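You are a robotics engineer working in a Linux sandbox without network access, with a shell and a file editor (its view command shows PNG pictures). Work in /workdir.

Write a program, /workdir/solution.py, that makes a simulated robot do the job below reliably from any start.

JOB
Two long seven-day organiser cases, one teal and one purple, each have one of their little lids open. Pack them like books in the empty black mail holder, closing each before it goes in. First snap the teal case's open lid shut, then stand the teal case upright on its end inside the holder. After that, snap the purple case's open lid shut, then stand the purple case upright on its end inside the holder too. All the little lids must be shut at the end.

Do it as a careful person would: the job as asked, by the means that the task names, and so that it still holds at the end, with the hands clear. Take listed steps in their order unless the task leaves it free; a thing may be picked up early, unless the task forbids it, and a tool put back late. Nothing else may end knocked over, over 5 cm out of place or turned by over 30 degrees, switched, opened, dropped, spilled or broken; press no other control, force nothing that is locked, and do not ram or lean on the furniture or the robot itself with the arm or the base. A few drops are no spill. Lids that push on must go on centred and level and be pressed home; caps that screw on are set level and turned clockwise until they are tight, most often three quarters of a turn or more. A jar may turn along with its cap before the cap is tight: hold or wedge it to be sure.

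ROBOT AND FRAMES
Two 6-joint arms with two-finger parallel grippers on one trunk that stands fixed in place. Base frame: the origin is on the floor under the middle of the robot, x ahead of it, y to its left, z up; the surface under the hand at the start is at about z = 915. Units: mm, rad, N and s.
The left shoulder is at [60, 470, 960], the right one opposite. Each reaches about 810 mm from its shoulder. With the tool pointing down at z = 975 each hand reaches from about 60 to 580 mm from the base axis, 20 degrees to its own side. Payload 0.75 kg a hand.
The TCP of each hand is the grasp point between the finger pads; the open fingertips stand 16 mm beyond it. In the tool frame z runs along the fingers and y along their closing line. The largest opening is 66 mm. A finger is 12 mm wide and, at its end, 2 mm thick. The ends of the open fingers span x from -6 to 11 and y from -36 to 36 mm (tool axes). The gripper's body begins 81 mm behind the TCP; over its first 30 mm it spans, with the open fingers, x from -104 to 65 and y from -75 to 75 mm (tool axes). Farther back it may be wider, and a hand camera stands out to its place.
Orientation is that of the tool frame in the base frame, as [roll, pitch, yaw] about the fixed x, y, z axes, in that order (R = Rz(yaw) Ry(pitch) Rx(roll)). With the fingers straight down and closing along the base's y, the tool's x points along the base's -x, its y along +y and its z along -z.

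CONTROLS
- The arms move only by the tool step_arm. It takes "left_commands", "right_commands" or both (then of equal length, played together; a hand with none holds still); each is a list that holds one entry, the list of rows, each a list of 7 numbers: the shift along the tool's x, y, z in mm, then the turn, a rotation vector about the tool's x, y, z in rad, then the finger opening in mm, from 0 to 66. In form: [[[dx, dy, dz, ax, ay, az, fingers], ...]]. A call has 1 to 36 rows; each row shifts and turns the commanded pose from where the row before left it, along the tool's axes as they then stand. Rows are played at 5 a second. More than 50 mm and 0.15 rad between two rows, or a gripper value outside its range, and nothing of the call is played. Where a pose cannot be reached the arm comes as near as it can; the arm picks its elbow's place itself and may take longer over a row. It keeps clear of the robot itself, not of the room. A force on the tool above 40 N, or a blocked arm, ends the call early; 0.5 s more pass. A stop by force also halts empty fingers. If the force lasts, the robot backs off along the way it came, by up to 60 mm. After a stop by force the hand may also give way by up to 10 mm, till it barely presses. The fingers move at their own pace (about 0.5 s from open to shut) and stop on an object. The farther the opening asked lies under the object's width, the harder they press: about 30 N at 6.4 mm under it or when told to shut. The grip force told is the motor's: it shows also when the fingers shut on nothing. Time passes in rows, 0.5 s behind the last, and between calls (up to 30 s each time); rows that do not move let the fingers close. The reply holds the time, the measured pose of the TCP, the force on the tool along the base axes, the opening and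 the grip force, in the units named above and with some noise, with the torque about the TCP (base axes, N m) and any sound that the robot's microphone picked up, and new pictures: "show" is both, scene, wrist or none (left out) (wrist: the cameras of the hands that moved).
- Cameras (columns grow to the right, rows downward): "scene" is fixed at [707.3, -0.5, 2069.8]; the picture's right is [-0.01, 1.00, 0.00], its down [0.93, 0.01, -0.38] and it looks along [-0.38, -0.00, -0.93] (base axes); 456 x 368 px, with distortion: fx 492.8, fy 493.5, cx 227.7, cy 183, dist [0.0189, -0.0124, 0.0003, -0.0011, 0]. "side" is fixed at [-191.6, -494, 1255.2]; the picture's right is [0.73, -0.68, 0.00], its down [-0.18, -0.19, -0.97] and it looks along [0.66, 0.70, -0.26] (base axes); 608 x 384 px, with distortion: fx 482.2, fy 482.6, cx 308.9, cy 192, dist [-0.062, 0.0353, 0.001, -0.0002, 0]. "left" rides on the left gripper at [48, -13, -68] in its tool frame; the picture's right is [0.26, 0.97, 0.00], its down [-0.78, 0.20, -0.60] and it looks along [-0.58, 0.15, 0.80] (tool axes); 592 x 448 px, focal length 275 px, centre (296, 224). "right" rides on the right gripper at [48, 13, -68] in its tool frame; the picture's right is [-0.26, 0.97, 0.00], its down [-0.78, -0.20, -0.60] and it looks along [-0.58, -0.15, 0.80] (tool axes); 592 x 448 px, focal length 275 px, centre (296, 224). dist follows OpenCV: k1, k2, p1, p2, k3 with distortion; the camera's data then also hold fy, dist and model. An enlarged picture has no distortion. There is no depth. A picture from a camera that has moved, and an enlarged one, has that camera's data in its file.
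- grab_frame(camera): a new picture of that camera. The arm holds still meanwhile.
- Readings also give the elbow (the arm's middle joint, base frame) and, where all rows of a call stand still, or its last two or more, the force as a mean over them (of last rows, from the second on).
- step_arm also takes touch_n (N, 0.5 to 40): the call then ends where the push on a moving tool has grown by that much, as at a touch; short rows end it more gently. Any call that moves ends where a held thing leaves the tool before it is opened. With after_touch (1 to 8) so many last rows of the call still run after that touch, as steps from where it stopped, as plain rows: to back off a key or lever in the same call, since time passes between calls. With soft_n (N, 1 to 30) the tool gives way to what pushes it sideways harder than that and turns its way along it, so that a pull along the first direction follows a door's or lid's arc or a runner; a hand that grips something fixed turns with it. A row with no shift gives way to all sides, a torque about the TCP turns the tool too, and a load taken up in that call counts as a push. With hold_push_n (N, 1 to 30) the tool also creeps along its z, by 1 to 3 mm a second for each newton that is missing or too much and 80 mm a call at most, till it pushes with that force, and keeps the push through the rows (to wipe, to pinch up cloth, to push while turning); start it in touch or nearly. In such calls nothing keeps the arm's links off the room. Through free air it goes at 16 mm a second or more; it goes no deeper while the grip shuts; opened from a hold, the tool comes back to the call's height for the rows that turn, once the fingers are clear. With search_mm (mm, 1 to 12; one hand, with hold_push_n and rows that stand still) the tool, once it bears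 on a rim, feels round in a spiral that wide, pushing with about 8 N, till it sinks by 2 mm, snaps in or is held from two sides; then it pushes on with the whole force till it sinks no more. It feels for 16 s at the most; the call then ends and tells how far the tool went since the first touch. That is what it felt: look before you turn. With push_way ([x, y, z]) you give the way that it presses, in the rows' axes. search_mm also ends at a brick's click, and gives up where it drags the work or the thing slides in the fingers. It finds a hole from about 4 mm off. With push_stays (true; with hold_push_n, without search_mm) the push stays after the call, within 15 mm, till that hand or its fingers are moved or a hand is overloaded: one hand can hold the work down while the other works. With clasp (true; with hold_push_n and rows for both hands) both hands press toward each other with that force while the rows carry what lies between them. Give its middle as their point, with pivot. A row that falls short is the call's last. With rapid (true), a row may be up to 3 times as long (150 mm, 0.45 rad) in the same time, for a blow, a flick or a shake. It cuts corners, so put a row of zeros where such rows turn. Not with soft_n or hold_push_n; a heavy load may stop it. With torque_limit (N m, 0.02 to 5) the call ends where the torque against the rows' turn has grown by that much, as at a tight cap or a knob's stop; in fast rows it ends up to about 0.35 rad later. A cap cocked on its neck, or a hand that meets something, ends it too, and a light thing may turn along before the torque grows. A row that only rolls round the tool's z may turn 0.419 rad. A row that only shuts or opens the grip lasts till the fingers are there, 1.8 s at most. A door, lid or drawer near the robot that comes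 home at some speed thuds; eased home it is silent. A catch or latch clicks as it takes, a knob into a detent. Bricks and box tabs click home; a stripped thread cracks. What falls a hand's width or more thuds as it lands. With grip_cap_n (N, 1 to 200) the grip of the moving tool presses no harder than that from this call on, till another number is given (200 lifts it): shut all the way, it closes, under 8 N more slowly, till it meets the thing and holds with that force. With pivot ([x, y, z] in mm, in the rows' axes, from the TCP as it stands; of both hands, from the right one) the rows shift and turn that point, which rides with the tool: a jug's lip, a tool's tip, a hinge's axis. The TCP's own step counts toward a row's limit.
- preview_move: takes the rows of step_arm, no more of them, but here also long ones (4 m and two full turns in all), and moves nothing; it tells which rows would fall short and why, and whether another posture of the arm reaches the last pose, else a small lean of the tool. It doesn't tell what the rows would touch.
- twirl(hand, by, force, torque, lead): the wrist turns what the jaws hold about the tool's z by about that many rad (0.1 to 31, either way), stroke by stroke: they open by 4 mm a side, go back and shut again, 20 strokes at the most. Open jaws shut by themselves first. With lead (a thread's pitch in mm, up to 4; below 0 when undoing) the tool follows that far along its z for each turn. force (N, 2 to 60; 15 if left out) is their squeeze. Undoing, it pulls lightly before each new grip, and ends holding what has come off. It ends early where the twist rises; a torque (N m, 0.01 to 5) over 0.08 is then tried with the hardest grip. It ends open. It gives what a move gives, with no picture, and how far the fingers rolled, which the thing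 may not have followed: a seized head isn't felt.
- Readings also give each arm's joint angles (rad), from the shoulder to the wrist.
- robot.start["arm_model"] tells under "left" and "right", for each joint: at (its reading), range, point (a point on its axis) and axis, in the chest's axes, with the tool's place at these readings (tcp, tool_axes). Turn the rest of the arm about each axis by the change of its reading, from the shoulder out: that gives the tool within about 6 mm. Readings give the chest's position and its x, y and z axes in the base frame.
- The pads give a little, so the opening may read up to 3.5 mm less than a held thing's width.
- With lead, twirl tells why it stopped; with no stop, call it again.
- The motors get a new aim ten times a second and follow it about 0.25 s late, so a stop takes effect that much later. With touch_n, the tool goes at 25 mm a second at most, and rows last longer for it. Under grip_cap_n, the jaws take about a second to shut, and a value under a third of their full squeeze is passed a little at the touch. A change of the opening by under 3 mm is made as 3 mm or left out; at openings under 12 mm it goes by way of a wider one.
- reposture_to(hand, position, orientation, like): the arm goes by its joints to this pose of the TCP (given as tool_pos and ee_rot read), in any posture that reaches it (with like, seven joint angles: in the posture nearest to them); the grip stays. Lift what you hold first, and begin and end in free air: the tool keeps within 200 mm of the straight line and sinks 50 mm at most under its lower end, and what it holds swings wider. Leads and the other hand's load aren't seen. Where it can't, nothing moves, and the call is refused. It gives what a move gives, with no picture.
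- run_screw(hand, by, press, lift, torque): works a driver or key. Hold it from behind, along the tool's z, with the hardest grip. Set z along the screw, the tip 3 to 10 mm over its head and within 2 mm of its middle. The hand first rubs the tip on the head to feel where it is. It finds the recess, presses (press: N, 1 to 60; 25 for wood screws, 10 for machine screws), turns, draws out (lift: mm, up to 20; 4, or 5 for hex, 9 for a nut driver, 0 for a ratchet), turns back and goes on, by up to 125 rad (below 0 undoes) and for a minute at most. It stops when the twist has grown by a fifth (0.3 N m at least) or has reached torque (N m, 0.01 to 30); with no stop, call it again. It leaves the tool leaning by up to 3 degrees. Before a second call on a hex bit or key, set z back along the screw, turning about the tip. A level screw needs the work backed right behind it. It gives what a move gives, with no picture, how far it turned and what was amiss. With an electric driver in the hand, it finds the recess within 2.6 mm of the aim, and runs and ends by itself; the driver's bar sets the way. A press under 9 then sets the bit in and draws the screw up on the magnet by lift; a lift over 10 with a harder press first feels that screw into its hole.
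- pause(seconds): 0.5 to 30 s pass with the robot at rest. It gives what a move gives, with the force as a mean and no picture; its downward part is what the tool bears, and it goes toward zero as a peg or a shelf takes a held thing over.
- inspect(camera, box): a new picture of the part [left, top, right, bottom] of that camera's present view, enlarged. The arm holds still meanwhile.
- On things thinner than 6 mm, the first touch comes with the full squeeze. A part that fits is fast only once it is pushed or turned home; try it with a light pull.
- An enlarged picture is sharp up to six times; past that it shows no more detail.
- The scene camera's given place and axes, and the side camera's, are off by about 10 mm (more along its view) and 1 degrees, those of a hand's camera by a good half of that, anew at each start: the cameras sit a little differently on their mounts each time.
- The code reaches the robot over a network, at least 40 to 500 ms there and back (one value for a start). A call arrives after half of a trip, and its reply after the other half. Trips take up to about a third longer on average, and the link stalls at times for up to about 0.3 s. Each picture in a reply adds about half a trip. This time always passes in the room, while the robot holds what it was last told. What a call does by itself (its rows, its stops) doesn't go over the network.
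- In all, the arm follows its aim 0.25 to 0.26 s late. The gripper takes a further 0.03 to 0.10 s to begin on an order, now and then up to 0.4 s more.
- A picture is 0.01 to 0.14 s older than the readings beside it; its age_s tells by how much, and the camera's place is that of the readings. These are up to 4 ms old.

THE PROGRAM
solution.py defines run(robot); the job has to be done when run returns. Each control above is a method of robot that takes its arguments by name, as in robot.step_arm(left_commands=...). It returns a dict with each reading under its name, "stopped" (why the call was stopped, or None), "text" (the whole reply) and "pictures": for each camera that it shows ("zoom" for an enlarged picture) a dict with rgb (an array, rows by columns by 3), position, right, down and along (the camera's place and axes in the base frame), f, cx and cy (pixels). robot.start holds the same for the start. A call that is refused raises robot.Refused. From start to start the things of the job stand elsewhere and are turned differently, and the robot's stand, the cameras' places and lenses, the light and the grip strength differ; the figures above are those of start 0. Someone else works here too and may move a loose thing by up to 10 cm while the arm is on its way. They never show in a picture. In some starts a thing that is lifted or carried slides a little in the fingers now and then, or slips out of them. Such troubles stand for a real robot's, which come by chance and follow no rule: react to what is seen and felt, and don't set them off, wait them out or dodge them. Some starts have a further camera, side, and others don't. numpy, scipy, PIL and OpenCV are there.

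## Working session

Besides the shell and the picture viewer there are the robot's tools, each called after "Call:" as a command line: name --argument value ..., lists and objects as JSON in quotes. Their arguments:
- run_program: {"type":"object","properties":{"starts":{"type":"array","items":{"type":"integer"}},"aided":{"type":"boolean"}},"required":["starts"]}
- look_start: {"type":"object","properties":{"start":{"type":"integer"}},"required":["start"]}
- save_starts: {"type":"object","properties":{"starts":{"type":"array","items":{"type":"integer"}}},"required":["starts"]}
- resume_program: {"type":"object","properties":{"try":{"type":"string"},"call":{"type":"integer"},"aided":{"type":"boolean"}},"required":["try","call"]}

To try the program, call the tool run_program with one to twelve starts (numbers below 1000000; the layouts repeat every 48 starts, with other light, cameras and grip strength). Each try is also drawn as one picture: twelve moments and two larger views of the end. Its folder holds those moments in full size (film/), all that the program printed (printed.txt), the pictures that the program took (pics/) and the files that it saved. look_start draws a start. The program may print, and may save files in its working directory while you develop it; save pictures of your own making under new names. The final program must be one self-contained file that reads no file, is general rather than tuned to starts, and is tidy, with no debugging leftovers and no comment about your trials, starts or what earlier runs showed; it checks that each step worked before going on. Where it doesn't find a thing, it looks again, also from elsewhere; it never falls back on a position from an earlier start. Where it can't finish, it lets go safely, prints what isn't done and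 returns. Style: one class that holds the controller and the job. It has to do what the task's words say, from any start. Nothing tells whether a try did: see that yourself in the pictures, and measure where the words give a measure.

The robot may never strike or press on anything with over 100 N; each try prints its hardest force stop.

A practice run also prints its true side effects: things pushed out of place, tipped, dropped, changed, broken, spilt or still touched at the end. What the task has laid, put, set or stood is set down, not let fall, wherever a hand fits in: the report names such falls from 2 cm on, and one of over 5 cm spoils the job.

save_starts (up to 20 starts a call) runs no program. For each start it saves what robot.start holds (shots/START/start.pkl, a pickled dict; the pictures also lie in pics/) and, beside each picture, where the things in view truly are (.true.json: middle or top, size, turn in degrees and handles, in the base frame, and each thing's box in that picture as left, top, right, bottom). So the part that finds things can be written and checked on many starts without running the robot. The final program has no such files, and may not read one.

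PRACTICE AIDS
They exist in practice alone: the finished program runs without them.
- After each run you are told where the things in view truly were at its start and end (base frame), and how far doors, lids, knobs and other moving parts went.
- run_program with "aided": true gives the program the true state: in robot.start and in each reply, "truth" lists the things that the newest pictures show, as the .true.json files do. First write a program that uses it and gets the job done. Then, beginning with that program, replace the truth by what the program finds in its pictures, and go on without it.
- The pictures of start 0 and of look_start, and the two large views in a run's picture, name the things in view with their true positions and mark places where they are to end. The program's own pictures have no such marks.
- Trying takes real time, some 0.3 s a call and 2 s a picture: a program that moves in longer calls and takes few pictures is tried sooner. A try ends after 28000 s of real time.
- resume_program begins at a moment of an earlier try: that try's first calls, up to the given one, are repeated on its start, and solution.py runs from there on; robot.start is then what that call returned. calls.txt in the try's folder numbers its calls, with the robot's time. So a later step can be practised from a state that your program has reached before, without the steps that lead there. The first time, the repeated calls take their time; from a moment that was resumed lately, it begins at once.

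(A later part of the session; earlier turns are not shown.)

```bash
cd /workdir; grep -v "lens #" runs/016_start305/trace.txt | cut -c1-230 | sed -n '40,140p'
```

```text
   look #130 h:198/239,227/257,0/0 t:202/236,111/186,88/108 p:278/299,153/200,0/0 skew(-6 4 4|-2.7 -4.3 -0.6) slip(0 1 0|0.3 -0.4 -0.6) w49.1 eh(5 4 0|0.2 0.3 0.0) et(6 6 -1|0.4 -0.1 0.0) ep(4 4 -0|0.6 1.0 -0.3)
let_go  #130 t=210
   press 2 #131 (3 2 -5|0.2 -0.3 -0.0) [-0.7, 0.9, 4.9]
   press 2 #132 (-1 -1 -7|-0.1 -0.3 -0.1) [1.8, 3.0, 5.0]
   press 2 #133 (0 -0 -1|-0.1 -0.1 -0.0) [0.0, 0.8, 7.0]
   move #135 miss (-1 -3 -3|-0.4 0.6 0.1)
   look #138 h:188/239,227/257,0/0 t:259/269,122/214,79/83 p:278/300,152/201,0/0 skew(-7 4 3|-2.6 -4.8 -1.0) eh(5 4 0|0.2 0.3 0.0) et(6 6 -1|0.6 -0.1 -0.1) ep(4 4 -0|0.6 1.0 -0.3)
take teal #138 t=223
  plan_standing 2s left risk 4.4 pick 1.0 face 0 from (262,-50,-90) grasp [-103.1   -4.    28.5] z[0.9 0.  0.4] x[ 0.4  0.  -0.9] slot [-31.   12.5] facing 90 tilt 0
      q5=2.04@0 m0.16 fH=6@6 cW=10@2
   look #148 h:201/239,178/257,0/0 t:252/279,122/213,47/80 p:276/300,155/200,0/0 skew(9 -17 4|5.5 1.3 -6.7) eh(5 4 0|0.2 0.3 0.0) et(6 6 -1|0.6 -0.1 0.0) ep(4 4 -0|0.6 1.0 -0.3)
   look #151 h:0/0 t:62/88 p:0/0 skew(8 -18 4|5.6 1.7 -6.9) eh(5 4 0|0.2 0.3 0.0) et(6 6 -1|0.6 -0.1 -0.0) ep(4 4 -0|0.6 1.0 -0.3)
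   look #158 h:198/239,192/257,0/0 t:227/239,121/168,94/131 p:274/299,152/200,0/0 skew(11 -19 4|5.4 2.5 -6.8) slip(-1 1 0|-0.1 -0.1 0.2) w51.1 eh(5 4 0|0.2 0.3 0.1) et(6 6 -1|0.5 -0.2 0.0) ep(4 3 -0|0.6 0.9 -0.3)
stand  #158 t=259
   look #171 h:205/239,235/257,0/0 t:257/299,234/280,88/134 p:276/299,154/201,45/59 skew(11 -7 6|3.2 4.5 -3.8) slip(-0 0 0|0.0 0.2 -0.0) w51.1 eh(5 4 0|0.2 0.3 0.1) et(6 5 -0|0.2 -0.4 -0.7) ep(4 4 -0|0.6 0.9 -0.2)
   look #193 h:163/198,191/235,0/0 t:141/174,240/253,90/128 p:271/299,191/247,0/0 skew(-1 7 -2|-4.4 -0.1 -3.9) slip(-0 0 -0|0.3 0.1 0.9) w51.1 eh(5 4 0|0.2 0.3 0.1) et(4 6 -0|-0.3 -0.1 -2.7) ep(4 3 -0|0.4 0.6 -0.1)
   look #198 h:159/196,179/237,0/0 t:133/168,218/237,94/128 p:271/298,194/251,0/0 skew(-1 7 -2|-4.4 -0.3 -3.6) slip(-0 0 -0|0.3 0.1 1.0) w51.1 eh(5 4 0|0.2 0.3 0.1) et(4 7 -0|-0.5 -0.2 -3.0) ep(4 3 -0|0.4 0.6 -0.1)
   look #203 h:149/181,179/229,5/10 t:77/117,169/178,91/127 p:271/298,166/223,0/0 skew(-0 8 -2|-5.0 -0.1 -2.6) slip(-0 0 -0|0.3 0.2 0.8) w51.1 eh(5 4 0|0.2 0.3 0.0) et(4 7 0|0.1 -0.2 -2.3) ep(4 3 -0|0.4 0.6 -0.1)
   look #208 h:131/172,163/217,6/15 t:44/71,116/129,92/129 p:271/298,151/202,0/0 skew(-0 9 -2|-4.4 -0.3 -2.0) slip(-0 0 -0|0.2 -0.1 1.0) w51.1 eh(5 4 0|0.2 0.3 -0.1) et(4 6 -1|-0.8 -0.2 -2.8) ep(4 3 -0|0.4 0.6 -0.1)
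let_go  #208 t=305
   press 2 #209 (0 -0 -8|0.0 0.1 0.2) [8.3, -5.5, 8.8]
   press 2 #210 (-1 1 -7|0.0 0.1 -0.0) [9.6, -5.4, 10.0]
   press 2 #211 (-0 -1 -1|-0.3 -0.7 -0.4) [6.1, -5.6, 11.2]
   move #213 miss (-4 2 1|-0.4 -0.4 -0.0)
   look #216 h:146/199,177/230,15/32 t:98/131,132/159,59/80 p:274/298,156/201,127/153 skew(-0 9 -3|-4.9 -0.0 -2.9) eh(5 4 0|0.2 0.3 -0.1) et(4 8 0|0.5 -0.1 -1.9) ep(4 3 -0|0.4 0.6 -0.1)
survey  #216 t=318
  found teal #224 True (260 305 1038|35.9 85.0 -35.2) {} PACKED 114/146,132/159  eh(5 4 0|0.2 0.3 -0.1) ep(4 4 -0|0.6 0.9 -0.3) et(4 8 0|0.5 -0.1 -2.0)
  found purple #224 True (469 135 915|-0.1 -0.0 50.4) {5: 70}  279/298,159/200  eh(5 4 0|0.2 0.3 -0.1) et(4 8 0|0.5 -0.1 -2.0) ep(4 3 -0|0.6 0.9 -0.3)
shut_lid purple #224 t=330
  stroke 0s left risk 4.5 z[ 0.  -0.5 -0.9] x[ 0.9  0.4 -0.2] at [61.5 -7.5 53.8] 
   look #231 h:114/161,157/203,0/0 t:111/144,131/170,0/0 p:268/294,157/202,193/206 skew(-1 2 1|-2.1 3.3 -0.1) eh(5 3 0|0.2 0.3 -0.1) et(4 7 0|0.4 -0.1 -3.2) ep(4 3 -0|0.3 0.5 -0.2)
   look #237 h:0/0 t:0/0 p:99/141 skew(-1 1 1|-1.7 2.8 0.5) eh(5 3 0|0.2 0.3 -0.1) et(4 7 0|0.4 -0.1 -3.2) ep(4 3 -0|0.3 0.5 -0.2)
   look #244 h:0/0 t:0/0 p:146/218 skew(-3 -1 1|-1.8 3.1 0.1) eh(5 3 0|0.2 0.3 -0.1) et(4 7 0|0.4 -0.1 -3.2) ep(3 3 -0|0.3 0.4 0.7)
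   press 8 #247 (5 -2 -5|-0.9 -2.2 0.3) [5.0, -1.9, 13.1]
     ! 248 ['heard'] None
   press 12 #248 (-3 2 -3|0.6 0.7 -0.3) [4.4, -0.7, 15.2]
   move #250 miss (-1 -2 -5|0.1 0.7 -0.1)
   look #255 h:133/159,155/196,0/0 t:109/144,130/170,0/0 p:284/299,131/182,185/202 skew(-0 0 1|-2.2 3.4 -0.0) eh(5 3 0|0.2 0.3 -0.1) et(4 7 0|0.3 -0.1 -3.3) ep(4 3 -0|0.3 0.4 -0.2)
take purple #255 t=394
  plan_standing 4s right risk 6.0 pick 0.2 face 0 from (-4,-253,5) grasp [-99.4  -4.   26. ] z[ 0.5  0.  -0.9] x[-0.9  0.  -0.5] goal (-40,-155,-0)
   look #267 h:173/226,120/137,0/0 t:112/145,57/85,0/0 p:140/151,125/170,187/208 skew(2 -6 1|-0.9 1.9 3.6) eh(5 3 0|0.2 0.3 0.1) et(4 7 0|0.3 -0.1 -2.9) ep(4 3 -0|0.3 0.4 -0.3)
   look #269 h:0/0 t:0/0 p:203/230 skew(2 -7 1|-0.9 1.9 3.7) eh(5 3 0|0.2 0.3 0.1) et(4 7 0|0.3 -0.1 -2.9) ep(4 3 -0|0.3 0.4 -0.3)
   look #280 h:181/227,104/160,0/0 t:111/144,31/40,0/0 p:130/140,127/149,142/157 skew(2 -6 0|-1.2 1.8 3.5) slip(-1 -1 0|-0.3 -0.4 -0.7) w49.5 eh(5 3 0|0.2 0.3 0.1) et(4 7 0|0.2 -0.1 -2.7) ep(4 3 -0|0.3 0.3 -0.4)
lay_down  #280 t=440
   look #288 h:159/228,123/150,8/8 t:105/138,80/108,0/0 p:164/177,139/154,141/157 skew(2 -7 3|0.1 2.5 3.0) slip(-1 -1 0|-0.3 -0.4 -0.7) w49.5 eh(4 3 0|0.2 0.3 0.0) et(4 7 0|0.2 -0.1 -2.7) ep(4 4 -0|-0.1 -0.1 -0.4)
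   look #295 h:170/226,133/160,0/0 t:105/138,75/98,0/0 p:182/196,139/156,139/154 skew(2 -8 2|-0.1 2.4 3.4) slip(-1 -1 0|-0.1 -0.3 -0.8) w49.5 eh(4 3 0|0.2 0.3 0.0) et(4 7 0|0.1 -0.1 -2.5) ep(3 4 -1|0.2 0.2 -0.3)
let_go  #295 t=453
   press 2 #296 (-0 1 -10|0.9 -0.3 -0.1) [6.3, 18.9, 1.7]
   press 2 #297 (1 1 -4|0.7 -0.5 0.3) [1.6, 2.3, 2.4]
   press 2 #298 (-0 -2 0|-0.7 0.0 0.0) [-4.5, -14.0, 1.3]
   move #300 miss (3 -1 -7|-1.0 0.5 -0.3)
   look #303 h:172/227,124/153,0/16 t:105/138,106/125,0/0 p:210/223,137/176,159/206 skew(2 -7 2|-0.3 2.4 3.7) eh(4 3 0|0.2 0.3 0.0) et(4 7 0|0.2 -0.1 -2.5) ep(3 4 -1|0.6 0.7 -0.3)
take purple #303 t=467
  plan_standing 3s left risk 4.9 pick 0.1 face 0 from (-37,-157,-0) grasp [-99.4  -4.   26. ] z[ 0.5  0.  -0.9] x[-0.9  0.  -0.5] goal (280,-50,-90)
   look #312 h:173/226,130/151,63/63 t:107/138,99/132,16/21 p:213/235,140/198,205/254 skew(-0 -8 -7|3.0 -4.4 -3.4) eh(4 3 0|0.2 0.3 0.1) et(4 6 0|0.1 -0.1 -2.4) ep(3 3 -1|0.6 0.6 -0.2)
   look #315 h:61/61 t:0/0 p:196/254 skew(-0 -8 -6|2.8 -4.5 -3.2) eh(4 4 0|0.2 0.3 0.0) et(3 7 0|0.1 -0.1 -2.4) ep(3 3 -1|0.6 0.6 -0.2)
   move #319 miss (0 0 -5|0.4 0.2 0.1)
   look #322 h:127/164,130/155,45/46 t:108/138,67/105,0/0 p:168/185,124/151,141/183 skew(-1 -8 -6|2.7 -4.8 -3.4) slip(-0 -0 0|0.2 -0.1 -0.1) w49.5 eh(4 3 0|0.2 0.3 0.1) et(4 6 0|0.1 -0.1 -2.3) ep(4 3 -1|0.9 0.4 -0.2)
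lay_down  #322 t=500
   SLID #337
   look #337 h:170/227,229/290,0/0 t:97/125,121/160,0/0 p:176/201,96/111,56/167 skew(0 6 0|-4.7 0.2 -2.4) slip(-1 -0 0|0.0 1.4 -0.4) w49.5 eh(4 3 0|0.2 0.3 0.0) et(4 6 0|0.1 -0.1 -2.3) ep(5 3 -0|0.4 -0.4 -0.4)
   look #342 h:156/227,229/290,0/0 t:101/126,117/160,0/0 p:197/217,104/116,56/159 skew(4 6 1|-4.1 0.5 -2.4) slip(-1 -0 1|0.2 3.3 -0.4) w49.5 eh(4 3 0|0.2 0.3 0.0) et(4 6 0|0.1 -0.1 -2.2) ep(5 4 -0|0.4 -0.1 -0.2)
   look #347 h:176/227,240/293,0/0 t:96/126,117/160,0/0 p:228/244,108/128,63/143 skew(7 4 1|-3.0 0.2 -2.3) slip(-1 -0 2|0.4 5.0 -0.3) w49.5 eh(4 3 0|0.2 0.3 -0.0) et(4 6 0|0.1 -0.1 -2.2) ep(5 4 -1|0.6 -0.3 -0.2)
   look #352 h:183/227,260/294,8/8 t:101/127,117/160,0/0 p:204/241,97/124,101/168 skew(9 3 2|-1.4 4.7 -1.7) slip(-1 -0 0|-0.1 0.8 -0.5) w49.5 eh(4 3 0|0.2 0.3 -0.0) et(4 6 0|0.1 -0.1 -2.1) ep(5 4 -1|0.5 -0.7 -0.3)
   look #360 h:176/227,266/294,0/0 t:103/126,123/160,0/0 p:209/239,98/177,132/170 skew(7 1 3|-0.8 4.6 -0.6) slip(-1 -0 0|0.3 0.5 -0.7) w49.5 eh(4 3 0|0.2 0.3 -0.0) et(4 6 0|0.1 -0.1 -2.1) ep(6 5 -1|0.5 -0.2 -0.2)
   look #365 h:173/227,273/295,0/0 t:103/127,119/160,0/0 p:215/242,93/173,127/171 skew(6 -1 3|-0.2 4.5 -0.2) slip(-1 -0 0|0.2 0.6 -0.7) w49.5 eh(4 3 0|0.2 0.3 -0.0) et(4 6 0|0.0 -0.1 -2.0) ep(6 5 -1|0.5 -0.2 -0.0)
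let_go  #365 t=539
   press 2 #366 (-0 0 -6|-0.0 -0.0 -0.1) [1.4, 2.0, 6.4]
   press 2 #367 (0 -0 -6|-0.1 0.0 0.0) [2.9, 2.7, 5.1]
   press 2 #368 (1 -0 -3|-0.1 -0.2 0.0) [2.1, 2.2, 8.8]
   press 2 #369 (0 0 -0|0.1 0.1 0.4) [2.1, 5.1, 9.6]
   move #371 miss (-2 -1 -5|-0.2 0.7 0.0)
   look #374 h:154/227,249/282,0/0 t:99/127,124/160,0/0 p:252/268,109/200,144/250 skew(7 0 2|-0.3 5.0 -0.8) eh(4 3 0|0.2 0.3 -0.0) et(4 6 0|0.1 -0.1 -2.0) ep(5 5 -1|0.6 -0.1 -0.2)
take purple #374 t=554
  plan_standing 2s left risk 2.3 pick 0.5 face 0 from (281,-50,-90) grasp [-102.8   -4.    28.8] z[1.  0.  0.3] x[ 0.3  0.  -1. ] slot [62.  12.5] facing 90 tilt 0
      q5=2.02@0 m0.18 fH=12@6 fS=15@6 cW=10@4
   look #383 h:156/227,186/282,0/0 t:97/127,123/160,0/0 p:258/276,98/200,28/84 skew(10 -17 5|5.8 2.2 -6.2) eh(4 3 0|0.2 0.3 -0.0) et(4 6 0|0.1 -0.1 -2.0) ep(6 5 -1|0.6 -0.1 -0.2)
   look #386 h:0/0 t:0/0 p:32/91 skew(9 -18 6|5.8 2.2 -6.2) eh(4 3 0|0.2 0.3 -0.0) et(4 6 0|0.1 -0.1 -2.0) ep(6 5 -1|0.6 -0.1 -0.2)
PRINT setback: the purple case is not seen where it should be
back_off  #386 t=573
survey  #388 t=577
  found teal #400 True (260 304 1038|35.4 84.9 -35.1) {} PACKED 115/145,128/159  eh(4 3 0|0.2 0.3 -0.0) ep(6 5 -1|0.6 -0.1 -0.3) et(4 6 0|0.1 -0.1 -1.7)
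  found purple #400 True (525 481 914|0.1 0.1 -45.1) {}  267/279,131/228  eh(4 3 0|0.2 0.3 -0.0) et(4 6 0|0.1 -0.1 -1.7) ep(6 5 -1|0.5 -0.3 -0.5)
take purple #400 t=597
  plan_standing 2s left risk 3.2 pick 0.4 face 0 from (281,-51,-90) grasp [-100.9   -4.    22.9] z[0.9 0.  0.4] x[-0.4  0.   0.9] slot [62.  12.5] facing 90 tilt 0
      q5=1.88@0 m0.32 fH=8@6 fS=15@6 own=5@0 cW=10@4
   look #414 h:155/227,171/282,12/14 t:102/125,124/160,0/0 p:261/276,105/198,39/48 skew(-8 17 6|-6.6 -1.5 -7.0) eh(4 3 0|0.2 0.3 -0.1) et(4 6 -0|0.3 -0.1 -1.2) ep(6 5 -1|0.5 -0.2 -0.3)
   look #416 h:12/12 t:0/0 p:43/52 skew(-8 17 6|-6.5 -1.6 -7.0) eh(4 3 0|0.2 0.3 -0.1) et(4 6 -0|0.3 -0.1 -1.2) ep(6 5 -1|0.5 -0.2 -0.3)
   look #423 h:175/227,218/294,0/0 t:99/124,122/160,0/0 p:234/241,95/143,94/114 skew(-10 18 6|-6.4 -2.3 -6.4) slip(1 0 1|0.4 -0.1 -0.2) w51.5 eh(4 3 0|0.2 0.3 -0.1) et(4 5 -0|0.1 -0.1 -1.1) ep(6 5 -1|0.5 -0.1 -0.1)
stand  #423 t=636
   look #453 h:156/186,164/217,19/36 t:100/122,129/159,0/0 p:142/181,214/228,103/117 skew(-1 -8 -1|3.3 -0.8 -4.5) slip(1 0 1|0.6 -0.4 -0.4) w51.5 eh(5 3 0|0.2 0.3 -0.1) et(4 5 -0|0.0 -0.1 -1.2) ep(4 5 0|-0.5 -0.3 -0.2)
   look #459 h:155/186,148/216,21/34 t:104/123,120/159,0/0 p:143/185,184/225,100/116 skew(-1 -9 -1|3.2 -0.8 -4.2) slip(1 0 1|0.7 -0.3 -0.5) w51.5 eh(4 3 0|0.2 0.3 -0.1) et(4 5 -0|0.0 -0.1 -1.2) ep(4 5 0|-0.6 -0.3 -0.6)
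   look #464 h:142/184,160/209,19/33 t:105/125,134/160,0/0 p:103/137,160/183,86/97 skew(-2 -10 -1|3.4 -0.8 -3.5) slip(1 0 1|0.7 -0.3 -0.8) w51.5 eh(4 3 0|0.2 0.3 -0.1) et(4 5 -0|0.0 -0.1 -1.2) ep(5 5 -1|-0.9 -0.4 -0.2)
   look #469 h:147/179,174/236,34/51 t:104/126,127/160,0/0 p:56/85,121/140,73/89 skew(-2 -9 -1|3.6 -0.6 -2.8) slip(1 0 1|0.6 -0.3 -1.0) w51.5 eh(4 3 0|0.2 0.3 -0.1) et(4 5 -0|-0.0 -0.1 -1.2) ep(5 4 -1|-1.3 -0.6 0.1)
let_go  #469 t=678
   press 2 #470 (-0 0 -6|-0.0 -0.1 0.0) [10.5, -2.5, 10.2]
   press 2 #471 (-0 -0 -7|0.0 -0.0 -0.2) [10.3, -2.9, 9.0]
   press 2 #472 (-1 -0 -1|-0.2 -0.4 0.0) [9.3, -1.0, 12.1]
   move #474 miss (-4 1 2|-0.5 -0.2 0.1)
   look #477 h:137/192,189/252,49/85 t:106/126,119/160,25/27 p:91/113,125/160,41/44 skew(-3 -10 -1|3.4 -1.3 -2.7) eh(4 3 0|0.2 0.3 0.0) et(4 5 -0|-0.1 -0.1 -1.0) ep(5 5 -0|-0.4 -0.1 -1.1)
survey  #477 t=690
```

```bash
cd /workdir; cat src/geometry.py
```

```text
"""Shut the open lid of the teal and of the purple pill case and stand both in the mail holder.

Lengths are in mm, angles in rad, poses are 4x4 matrices in the robot's base frame.
A case's frame has x along it (Sunday to Saturday), y towards the hinges and z up from its underside.
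The holder's frame has x along it, y towards its back plate and z up from the counter.
"""
from itertools import product
from types import SimpleNamespace as Record

import cv2
import numpy as np
from scipy.sparse.csgraph import dijkstra
from scipy.spatial.transform import Rotation

DEG = np.pi / 180
COUNTER_Z = 915.0
AHEAD = (350, 0)     # the middle of the area that is searched
COLOURS = ("teal", "purple")
MOST_STEPS, MOST_SETBACKS = 60, 14
MOST_MISHAPS = 7     # with a case in the fingers, before it is put back: a slide counts one, a setback three


# ---------------------------------------------------------------- poses and boxes

def turn(axis, angle):
    """Rotation matrices about the x, y or z axis (0, 1, 2)."""
    angle = np.asarray(angle, float)
    i, j = (axis + 1) % 3, (axis + 2) % 3
    R = np.zeros(angle.shape + (3, 3))
    R[..., axis, axis] = 1
    R[..., i, i] = R[..., j, j] = np.cos(angle)
    R[..., j, i] = np.sin(angle)
    R[..., i, j] = -np.sin(angle)
    return R


def pose(R=np.eye(3), p=(0, 0, 0)):
    R, p = np.asarray(R, float), np.asarray(p, float)
    T = np.zeros(np.broadcast_shapes(R.shape[:-2], p.shape[:-1]) + (4, 4))
    T[..., :3, :3], T[..., :3, 3], T[..., 3, 3] = R, p, 1
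    return T


def shift(x=0, y=0, z=0):
    return pose(p=np.stack(np.broadcast_arrays(x, y, z), -1))


def inv(T):
    R = T[..., :3, :3].swapaxes(-1, -2)
    return pose(R, -(R @ T[..., :3, 3:])[..., 0])


def apply(T, X):
    X = np.asarray(X, float)
    origin = T[..., :3, 3] if X.ndim == 1 else T[..., None, :3, 3]
    return X @ T[..., :3, :3].swapaxes(-1, -2) + origin


def twist(A, B):
    """The shift and the turn, along the base axes, that lead from pose A to pose B."""
    return np.r_[B[:3, 3] - A[:3, 3], Rotation.from_matrix(B[:3, :3] @ A[:3, :3].T).as_rotvec()]


def nudge(T, d):
    return pose(Rotation.from_rotvec(d[..., 3:]).as_matrix() @ T[:3, :3], T[:3, 3] + d[..., :3])


def size_of(d):
    """A twist's size in mm; its turn counts as at the end of a case."""
    return max(np.linalg.norm(d[:3]), 120 * np.linalg.norm(d[3:]))


def grid(*axes):
    """All combinations of the given values, as one array for each axis."""
    return [a.ravel() for a in np.meshgrid(*axes, indexing="ij")]


def box(lo, hi, T=np.eye(4)):
    """A box as (pose of its middle, half sizes)."""
    lo, hi = np.array(lo, float), np.array(hi, float)
    return T @ pose(p=(lo + hi) / 2), (hi - lo) / 2


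def moved(T, boxes):
    return [(T @ B, half) for B, half in boxes]


def gaps(P, radius, boxes):
    """The least distance between the boxes and each set of balls (P: ..., balls, 3)."""
    X = np.ascontiguousarray(np.moveaxis(P, -1, 0), np.float32)
    flat = X.reshape(3, -1)
    best = np.full(flat.shape[1], np.inf, np.float32)
    for T, half in boxes:
        B = inv(T).astype(np.float32)
        d = np.abs(B[:3, :3] @ flat + B[:3, 3:]) - half.astype(np.float32)[:, None]
        depth = np.minimum(np.maximum(np.maximum(d[0], d[1]), d[2]), 0)
        d = np.square(np.maximum(d, 0))
        best = np.minimum(best, np.sqrt(d[0] + d[1] + d[2]) + depth)
    return (best.reshape(P.shape[:-1]) - radius).min(-1)


# ---------------------------------------------------------------- the things of the job

CASE_END, LID_PITCH, LIDS = 119.0, 34.0, 7
AJAR = 4.5 * DEG     # a lid that rests on its catch
CASE_SECTION = np.array([(22, 0), (22, 28), (-25, 39), (-30, 39), (-30, 26), (-22, 0)], float)
CASE_POINTS = np.array([(x, y, z) for x in np.linspace(-CASE_END, CASE_END, 17) for y, z in CASE_SECTION])
HOLDER_END, HOLDER_SIDE, WALL, RIM, PLATE, FLOOR = 100.0, 40.0, 3.0, 110.0, 250.0, 4.0


def title(name):
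    return "the holder" if name == "holder" else f"the {name} case"


def resting_on(a, b):
    """A case's pose when it lies on the counter on corners a and b of its section."""
    y, z = CASE_SECTION[b] - CASE_SECTION[a]
    R = turn(0, -np.arctan2(z, y))
    return pose(R, (0, 0, -(CASE_POINTS @ R[2]).min()))


RESTS = np.array([resting_on(a, (a + 1) % 6) for a in (5, 0, 1, 4)])     # lids, tabs, underside or hinges on top


def face_up(T):
    """Which of the ways to rest comes nearest to a case's pose."""
    return int((RESTS[:, 2, :3] @ T[2, :3]).argmax())


def height_of(T):
    """How far a case's lowest point is above the counter."""
    return apply(T, CASE_POINTS)[..., 2].min(-1) - COUNTER_Z


def rest_of(T):
    """What is left of a pose on the counter without its place and heading."""
    return pose(turn(2, -np.arctan2(T[1, 0], T[0, 0])) @ T[:3, :3], (0, 0, T[2, 3] - COUNTER_Z))


def lid_frame(i, angle=0.0):
    """Origin on the hinge of lid i; the lid extends along -y."""
    return pose(turn(0, -angle), (LID_PITCH * (i - 3), 22, 27))


def case_boxes(lids):
    """The body, then each lid and its tab; lids maps the open lids to their angles."""
    boxes = [box((-CASE_END, -22, 0), (CASE_END, 22, 26))]
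    for i in range(LIDS):
        F = lid_frame(i, lids.get(i, 0.0))
        boxes += [box((-16.4, -52, -1), (16.4, 0, 1), F), box((-7, -51.8, 1), (7, -46.8, 12), F)]
    return boxes


def tab_boxes(lids):
    """What stands out above a case: its tabs and its open lids."""
    return [box((-17, -52, -1), (17, 0, 12), lid_frame(i, lids[i])) if i in lids else case_boxes({})[2 + 2 * i]
            for i in range(LIDS)]


def case_solid(T, lids=()):
    """A case's rough shape, as an obstacle."""
    boxes = [box((-CASE_END, -30, 0), (CASE_END, 22, 28)), box((-109, -30, 28), (109, -25, 39))]
    return moved(T, boxes + [tab_boxes(lids)[i] for i in lids])


def holder_solid(T=np.eye(4)):
    """The pocket, taken as filled, and the back plate."""
    x, y = HOLDER_END, HOLDER_SIDE
    return [box((-x, -y, 0), (x, y - WALL, RIM), T), box((-x, y - WALL, 0), (x, y, PLATE), T)]


def holder_walls(T, thick=WALL):
    x, y = HOLDER_END - WALL, HOLDER_SIDE - WALL
    return [box((-x - thick, -y - thick, 0), (x + thick, -y, RIM), T),
            box((-x - thick, -y, 0), (-x, y, RIM), T), box((x, -y, 0), (x + thick, y, RIM), T),
            box((-HOLDER_END, y, 0), (HOLDER_END, y + thick, PLATE), T)]


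def is_inside(K):
    """Whether the foot of a case at K, in the holder's frame, is in the pocket."""
    foot = min(apply(K, [(-CASE_END, 0, 13), (CASE_END, 0, 13)]), key=lambda end: end[2])
    return abs(foot[0]) < HOLDER_END and abs(foot[1]) < HOLDER_SIDE and foot[2] < RIM


def is_packed(K):
    """Whether a case at K, in the holder's frame, stands upright on the pocket's floor."""
    return is_inside(K) and abs(K[2, 0]) > np.cos(12 * DEG) and K[2, 3] < FLOOR + CASE_END + 20


# The workplace, in the frame of the holder where it is first seen, at the counter's corner.
COUNTER_FROM, COUNTER_TO = (-112, -700), (378, 33)
WORK_AREA = (-130, -330, 0), (330, 40, 40)
KEEP_OUT = [box((378, -700, -400), (900, 280, 900)),     # the fridge
            box((-25, -900, 425), (400, -330, 900)),     # the wall cabinet
            box((0, -700, 0), (380, -340, 150)),         # tubes and bottles
            box((235, -450, 0), (380, -235, 190))]       # tall jars
ROBOT_STAND = [box((-400, -700, 700), (210, 700, 865)), box((-190, -40, 860), (-110, 40, 2000))]
UNSEEN = [box((-900, -900, 700), (300, -600, 2000)), box((-900, 720, 700), (300, 900, 2000)),
          box((-900, -900, 700), (-300, 900, 2000))]     # beside and behind the robot


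def on_counter(P, margins=(0, 0, 0, 0)):
    """Whether points (x, y) of the workplace lie over the counter, so far inside its edges."""
    return (P > np.add(COUNTER_FROM, margins[:2])).all(-1) & (P < np.subtract(COUNTER_TO, margins[2:])).all(-1)


# ---------------------------------------------------------------- the arms

SHOULDER = {"left": np.array([60.0, 470, 960]), "right": np.array([60.0, -470, 960])}
MIRROR = {"left": np.array([-1.0, 1, 1, -1, 1, -1]), "right": np.ones(6)}
UPPER, CRANK, FORE, HAND = 300.0, 60.0, 300.0, 199.7
JOINT_MIN = np.array([-3.054, -1.815, 0.45, -3.054, 0.15, -3.054])   # clear of the stretched elbow and wrist
JOINT_MAX = np.array([3.054, 1.222, 2.9, 3.054, 2.199, 3.054])
WIDE_OPEN = 66.0
DOWN = np.diag([1.0, -1, -1])     # a tool that points down
TIP_CORNERS = np.array([(x, y, 18) for x in (-3, 9) for y in (-2.5, 2.5)])     # of the shut fingers


def forward(side, q):
    """The tool's pose and the corners of the arm (shoulder, crank, elbow, wrist) for joint angles q."""
    a = np.moveaxis(np.asarray(q) * MIRROR[side], -1, 0)
    waist = turn(2, a[0])
    upper, fore = waist @ turn(1, a[1]), waist @ turn(1, a[1] + a[2])
    crank = SHOULDER[side] + UPPER * upper[..., 2]
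    elbow = crank + CRANK * upper[..., 0]
    wrist = elbow + FORE * fore[..., 2]
    R = fore @ turn(2, a[3]) @ turn(1, a[4]) @ turn(2, a[5])
    return pose(R, wrist + HAND * R[..., 2]), (SHOULDER[side], crank, elbow, wrist)


def inverse(side, T):
    """Joint angles for tool poses, with the elbow up and the wrist bent forward; nan if out of reach."""
    upper, crank = np.hypot(UPPER, CRANK), np.arctan2(CRANK, UPPER)
    w = T[..., :3, 3] - HAND * T[..., :3, 2] - SHOULDER[side]
    d = np.linalg.norm(w, axis=-1)
    d = np.where((d > 60) & (d < upper + FORE), d, np.nan)
    waist = np.arctan2(w[..., 1], w[..., 0])
    lift = np.arccos(w[..., 2] / d) - np.arccos((upper ** 2 + d ** 2 - FORE ** 2) / (2 * upper * d)) - crank
    bend = np.pi - np.arccos((upper ** 2 + FORE ** 2 - d ** 2) / (2 * upper * FORE)) + crank
    M = (turn(2, waist) @ turn(1, lift + bend)).swapaxes(-1, -2) @ T[..., :3, :3]
    wrist = (np.arctan2(M[..., 1, 2], M[..., 0, 2]), np.arccos(np.clip(M[..., 2, 2], -1, 1)),
             np.arctan2(M[..., 2, 1], -M[..., 2, 0]))
    return np.stack([waist, lift, bend, *wrist], -1) * MIRROR[side]


def tool_jacobian(side, q):
    """How the tool shifts and turns, along its own axes, as each joint (column) turns."""
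    T = forward(side, q + 1e-4 * np.eye(7, 6))[0]
    return np.transpose([twist(np.eye(4), inv(T[6]) @ turned) for turned in T[:6]]) / 1e-4


def slack(side, q):
    """How far each joint's command has to lead it before it turns; the shoulder's friction grows with its load."""
    shoulder, _, _, wrist = forward(side, q)[1]
    return np.array([1, 5 + 0.02 * np.linalg.norm((wrist - shoulder)[:2]), 5, 1.5, 2.5, 2]) / 1000


def leeway(q):
    """How far joint angles stay inside their ranges."""
    return np.nan_to_num(np.minimum(q - JOINT_MIN, JOINT_MAX - q).min(-1), nan=-1)


def finger_balls(opening):
    """Both fingers as balls (x, y, z, radius) in the tool frame."""
    balls = []
    for z in (16, 10, 4, -3, -11, -20, -30, -42, -55, -68):
        x0, x1 = np.interp(z, (-75, -52, 18), (-22, -27, -3)), np.interp(z, (-75, -45, 18), (26, 33, 9))
        y0, y1 = np.interp(z, (-55, 18), (6, 0)), np.interp(z, (-45, 18), (28, 2.5))
        r = max(2, (y1 - y0) / 2)
        for x, s in product(np.linspace(x0 + 0.8 * r, x1 - 0.8 * r, 3), (-1, 1)):
            balls.append((x, s * (opening + y0 + y1) / 2, z, r))
    return np.array(balls)


def palm_balls(side):
    """The gripper's rail, camera, motor, bracket and wrist as balls in the tool frame."""
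    lens = 13 if side == "right" else -13
    balls = [(x, y, -87, 15) for x in (-11, 15) for y in np.linspace(-66, 66, 7)]
    balls += [(52 + x, lens + y, -78, 11) for x in (-4, 4) for y in (-4, 4)] + [(40, lens, -87, 14)]
    balls += [(x, 0, -117, 25) for x in (-20, -2)]
    balls += [(x, y, z, 17) for x, z in ((-55, -118), (-77, -120), (-100, -112)) for y in (-11, 11)]
    return np.array(balls + [(0, 0, z, 33) for z in (-150, -175, -200)], float)


def link_balls(corners):
    """The centres and radii of balls along the upper arm and the forearm."""
    shoulder, crank, elbow, wrist = (c[..., None, :] for c in corners)
    t = np.linspace(0, 1, 13)[:, None]
    centres = np.concatenate([shoulder + t[2::2] * (crank - shoulder), elbow + t * (wrist - elbow)], -2)
    return centres, np.r_[np.full(6, 33.0), np.interp(t[:, 0], (0, 0.25, 0.55, 0.75), (38, 24, 24, 31))]


def arm_balls(side, q, opening, skew):
    """The centres and radii of balls that fill the arm and its hand, for joint angles q."""
    T, corners = forward(side, q)
    hand = np.vstack([finger_balls(opening), palm_balls(side)])
    links, radii = link_balls(corners)
    return np.concatenate([apply(T @ skew, hand[:, :3]), links], -2), np.r_[hand[:, 3], radii]


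def arm_solid(side, q):
    """An arm's rough shape, as an obstacle."""
    T, (shoulder, crank, elbow, wrist) = forward(side, q)
    boxes = [box((-115, -80, -230), (65, 80, 20), T), box(shoulder - (100, 100, 100), shoulder + (100, 100, 40))]
    for a, b in ((shoulder, crank), (elbow, wrist)):
        R = Rotation.align_vectors(b - a, (0, 0, 1))[0].as_matrix()
        boxes.append(box((-40, -40, -40), (40, 40, 340), pose(R, a)))
    return boxes


def gaps_to_own_arm(P, radius, corners):
    """The least distance between balls at the hand and the arm's base, upper arm and forearm."""
    shoulder, crank, elbow, wrist = (c[..., None, :] for c in corners)
    least = np.linalg.norm(P - shoulder + (0, 0, 40), axis=-1) - 110
    for a, b, r in ((shoulder, crank, 35), (elbow, wrist, 28)):
        t = np.clip(((P - a) * (b - a)).sum(-1, keepdims=True) / 300 ** 2, 0, 1)
        least = np.minimum(least, np.linalg.norm(P - a - t * (b - a), axis=-1) - r)
    return (least - radius).min(-1)
```

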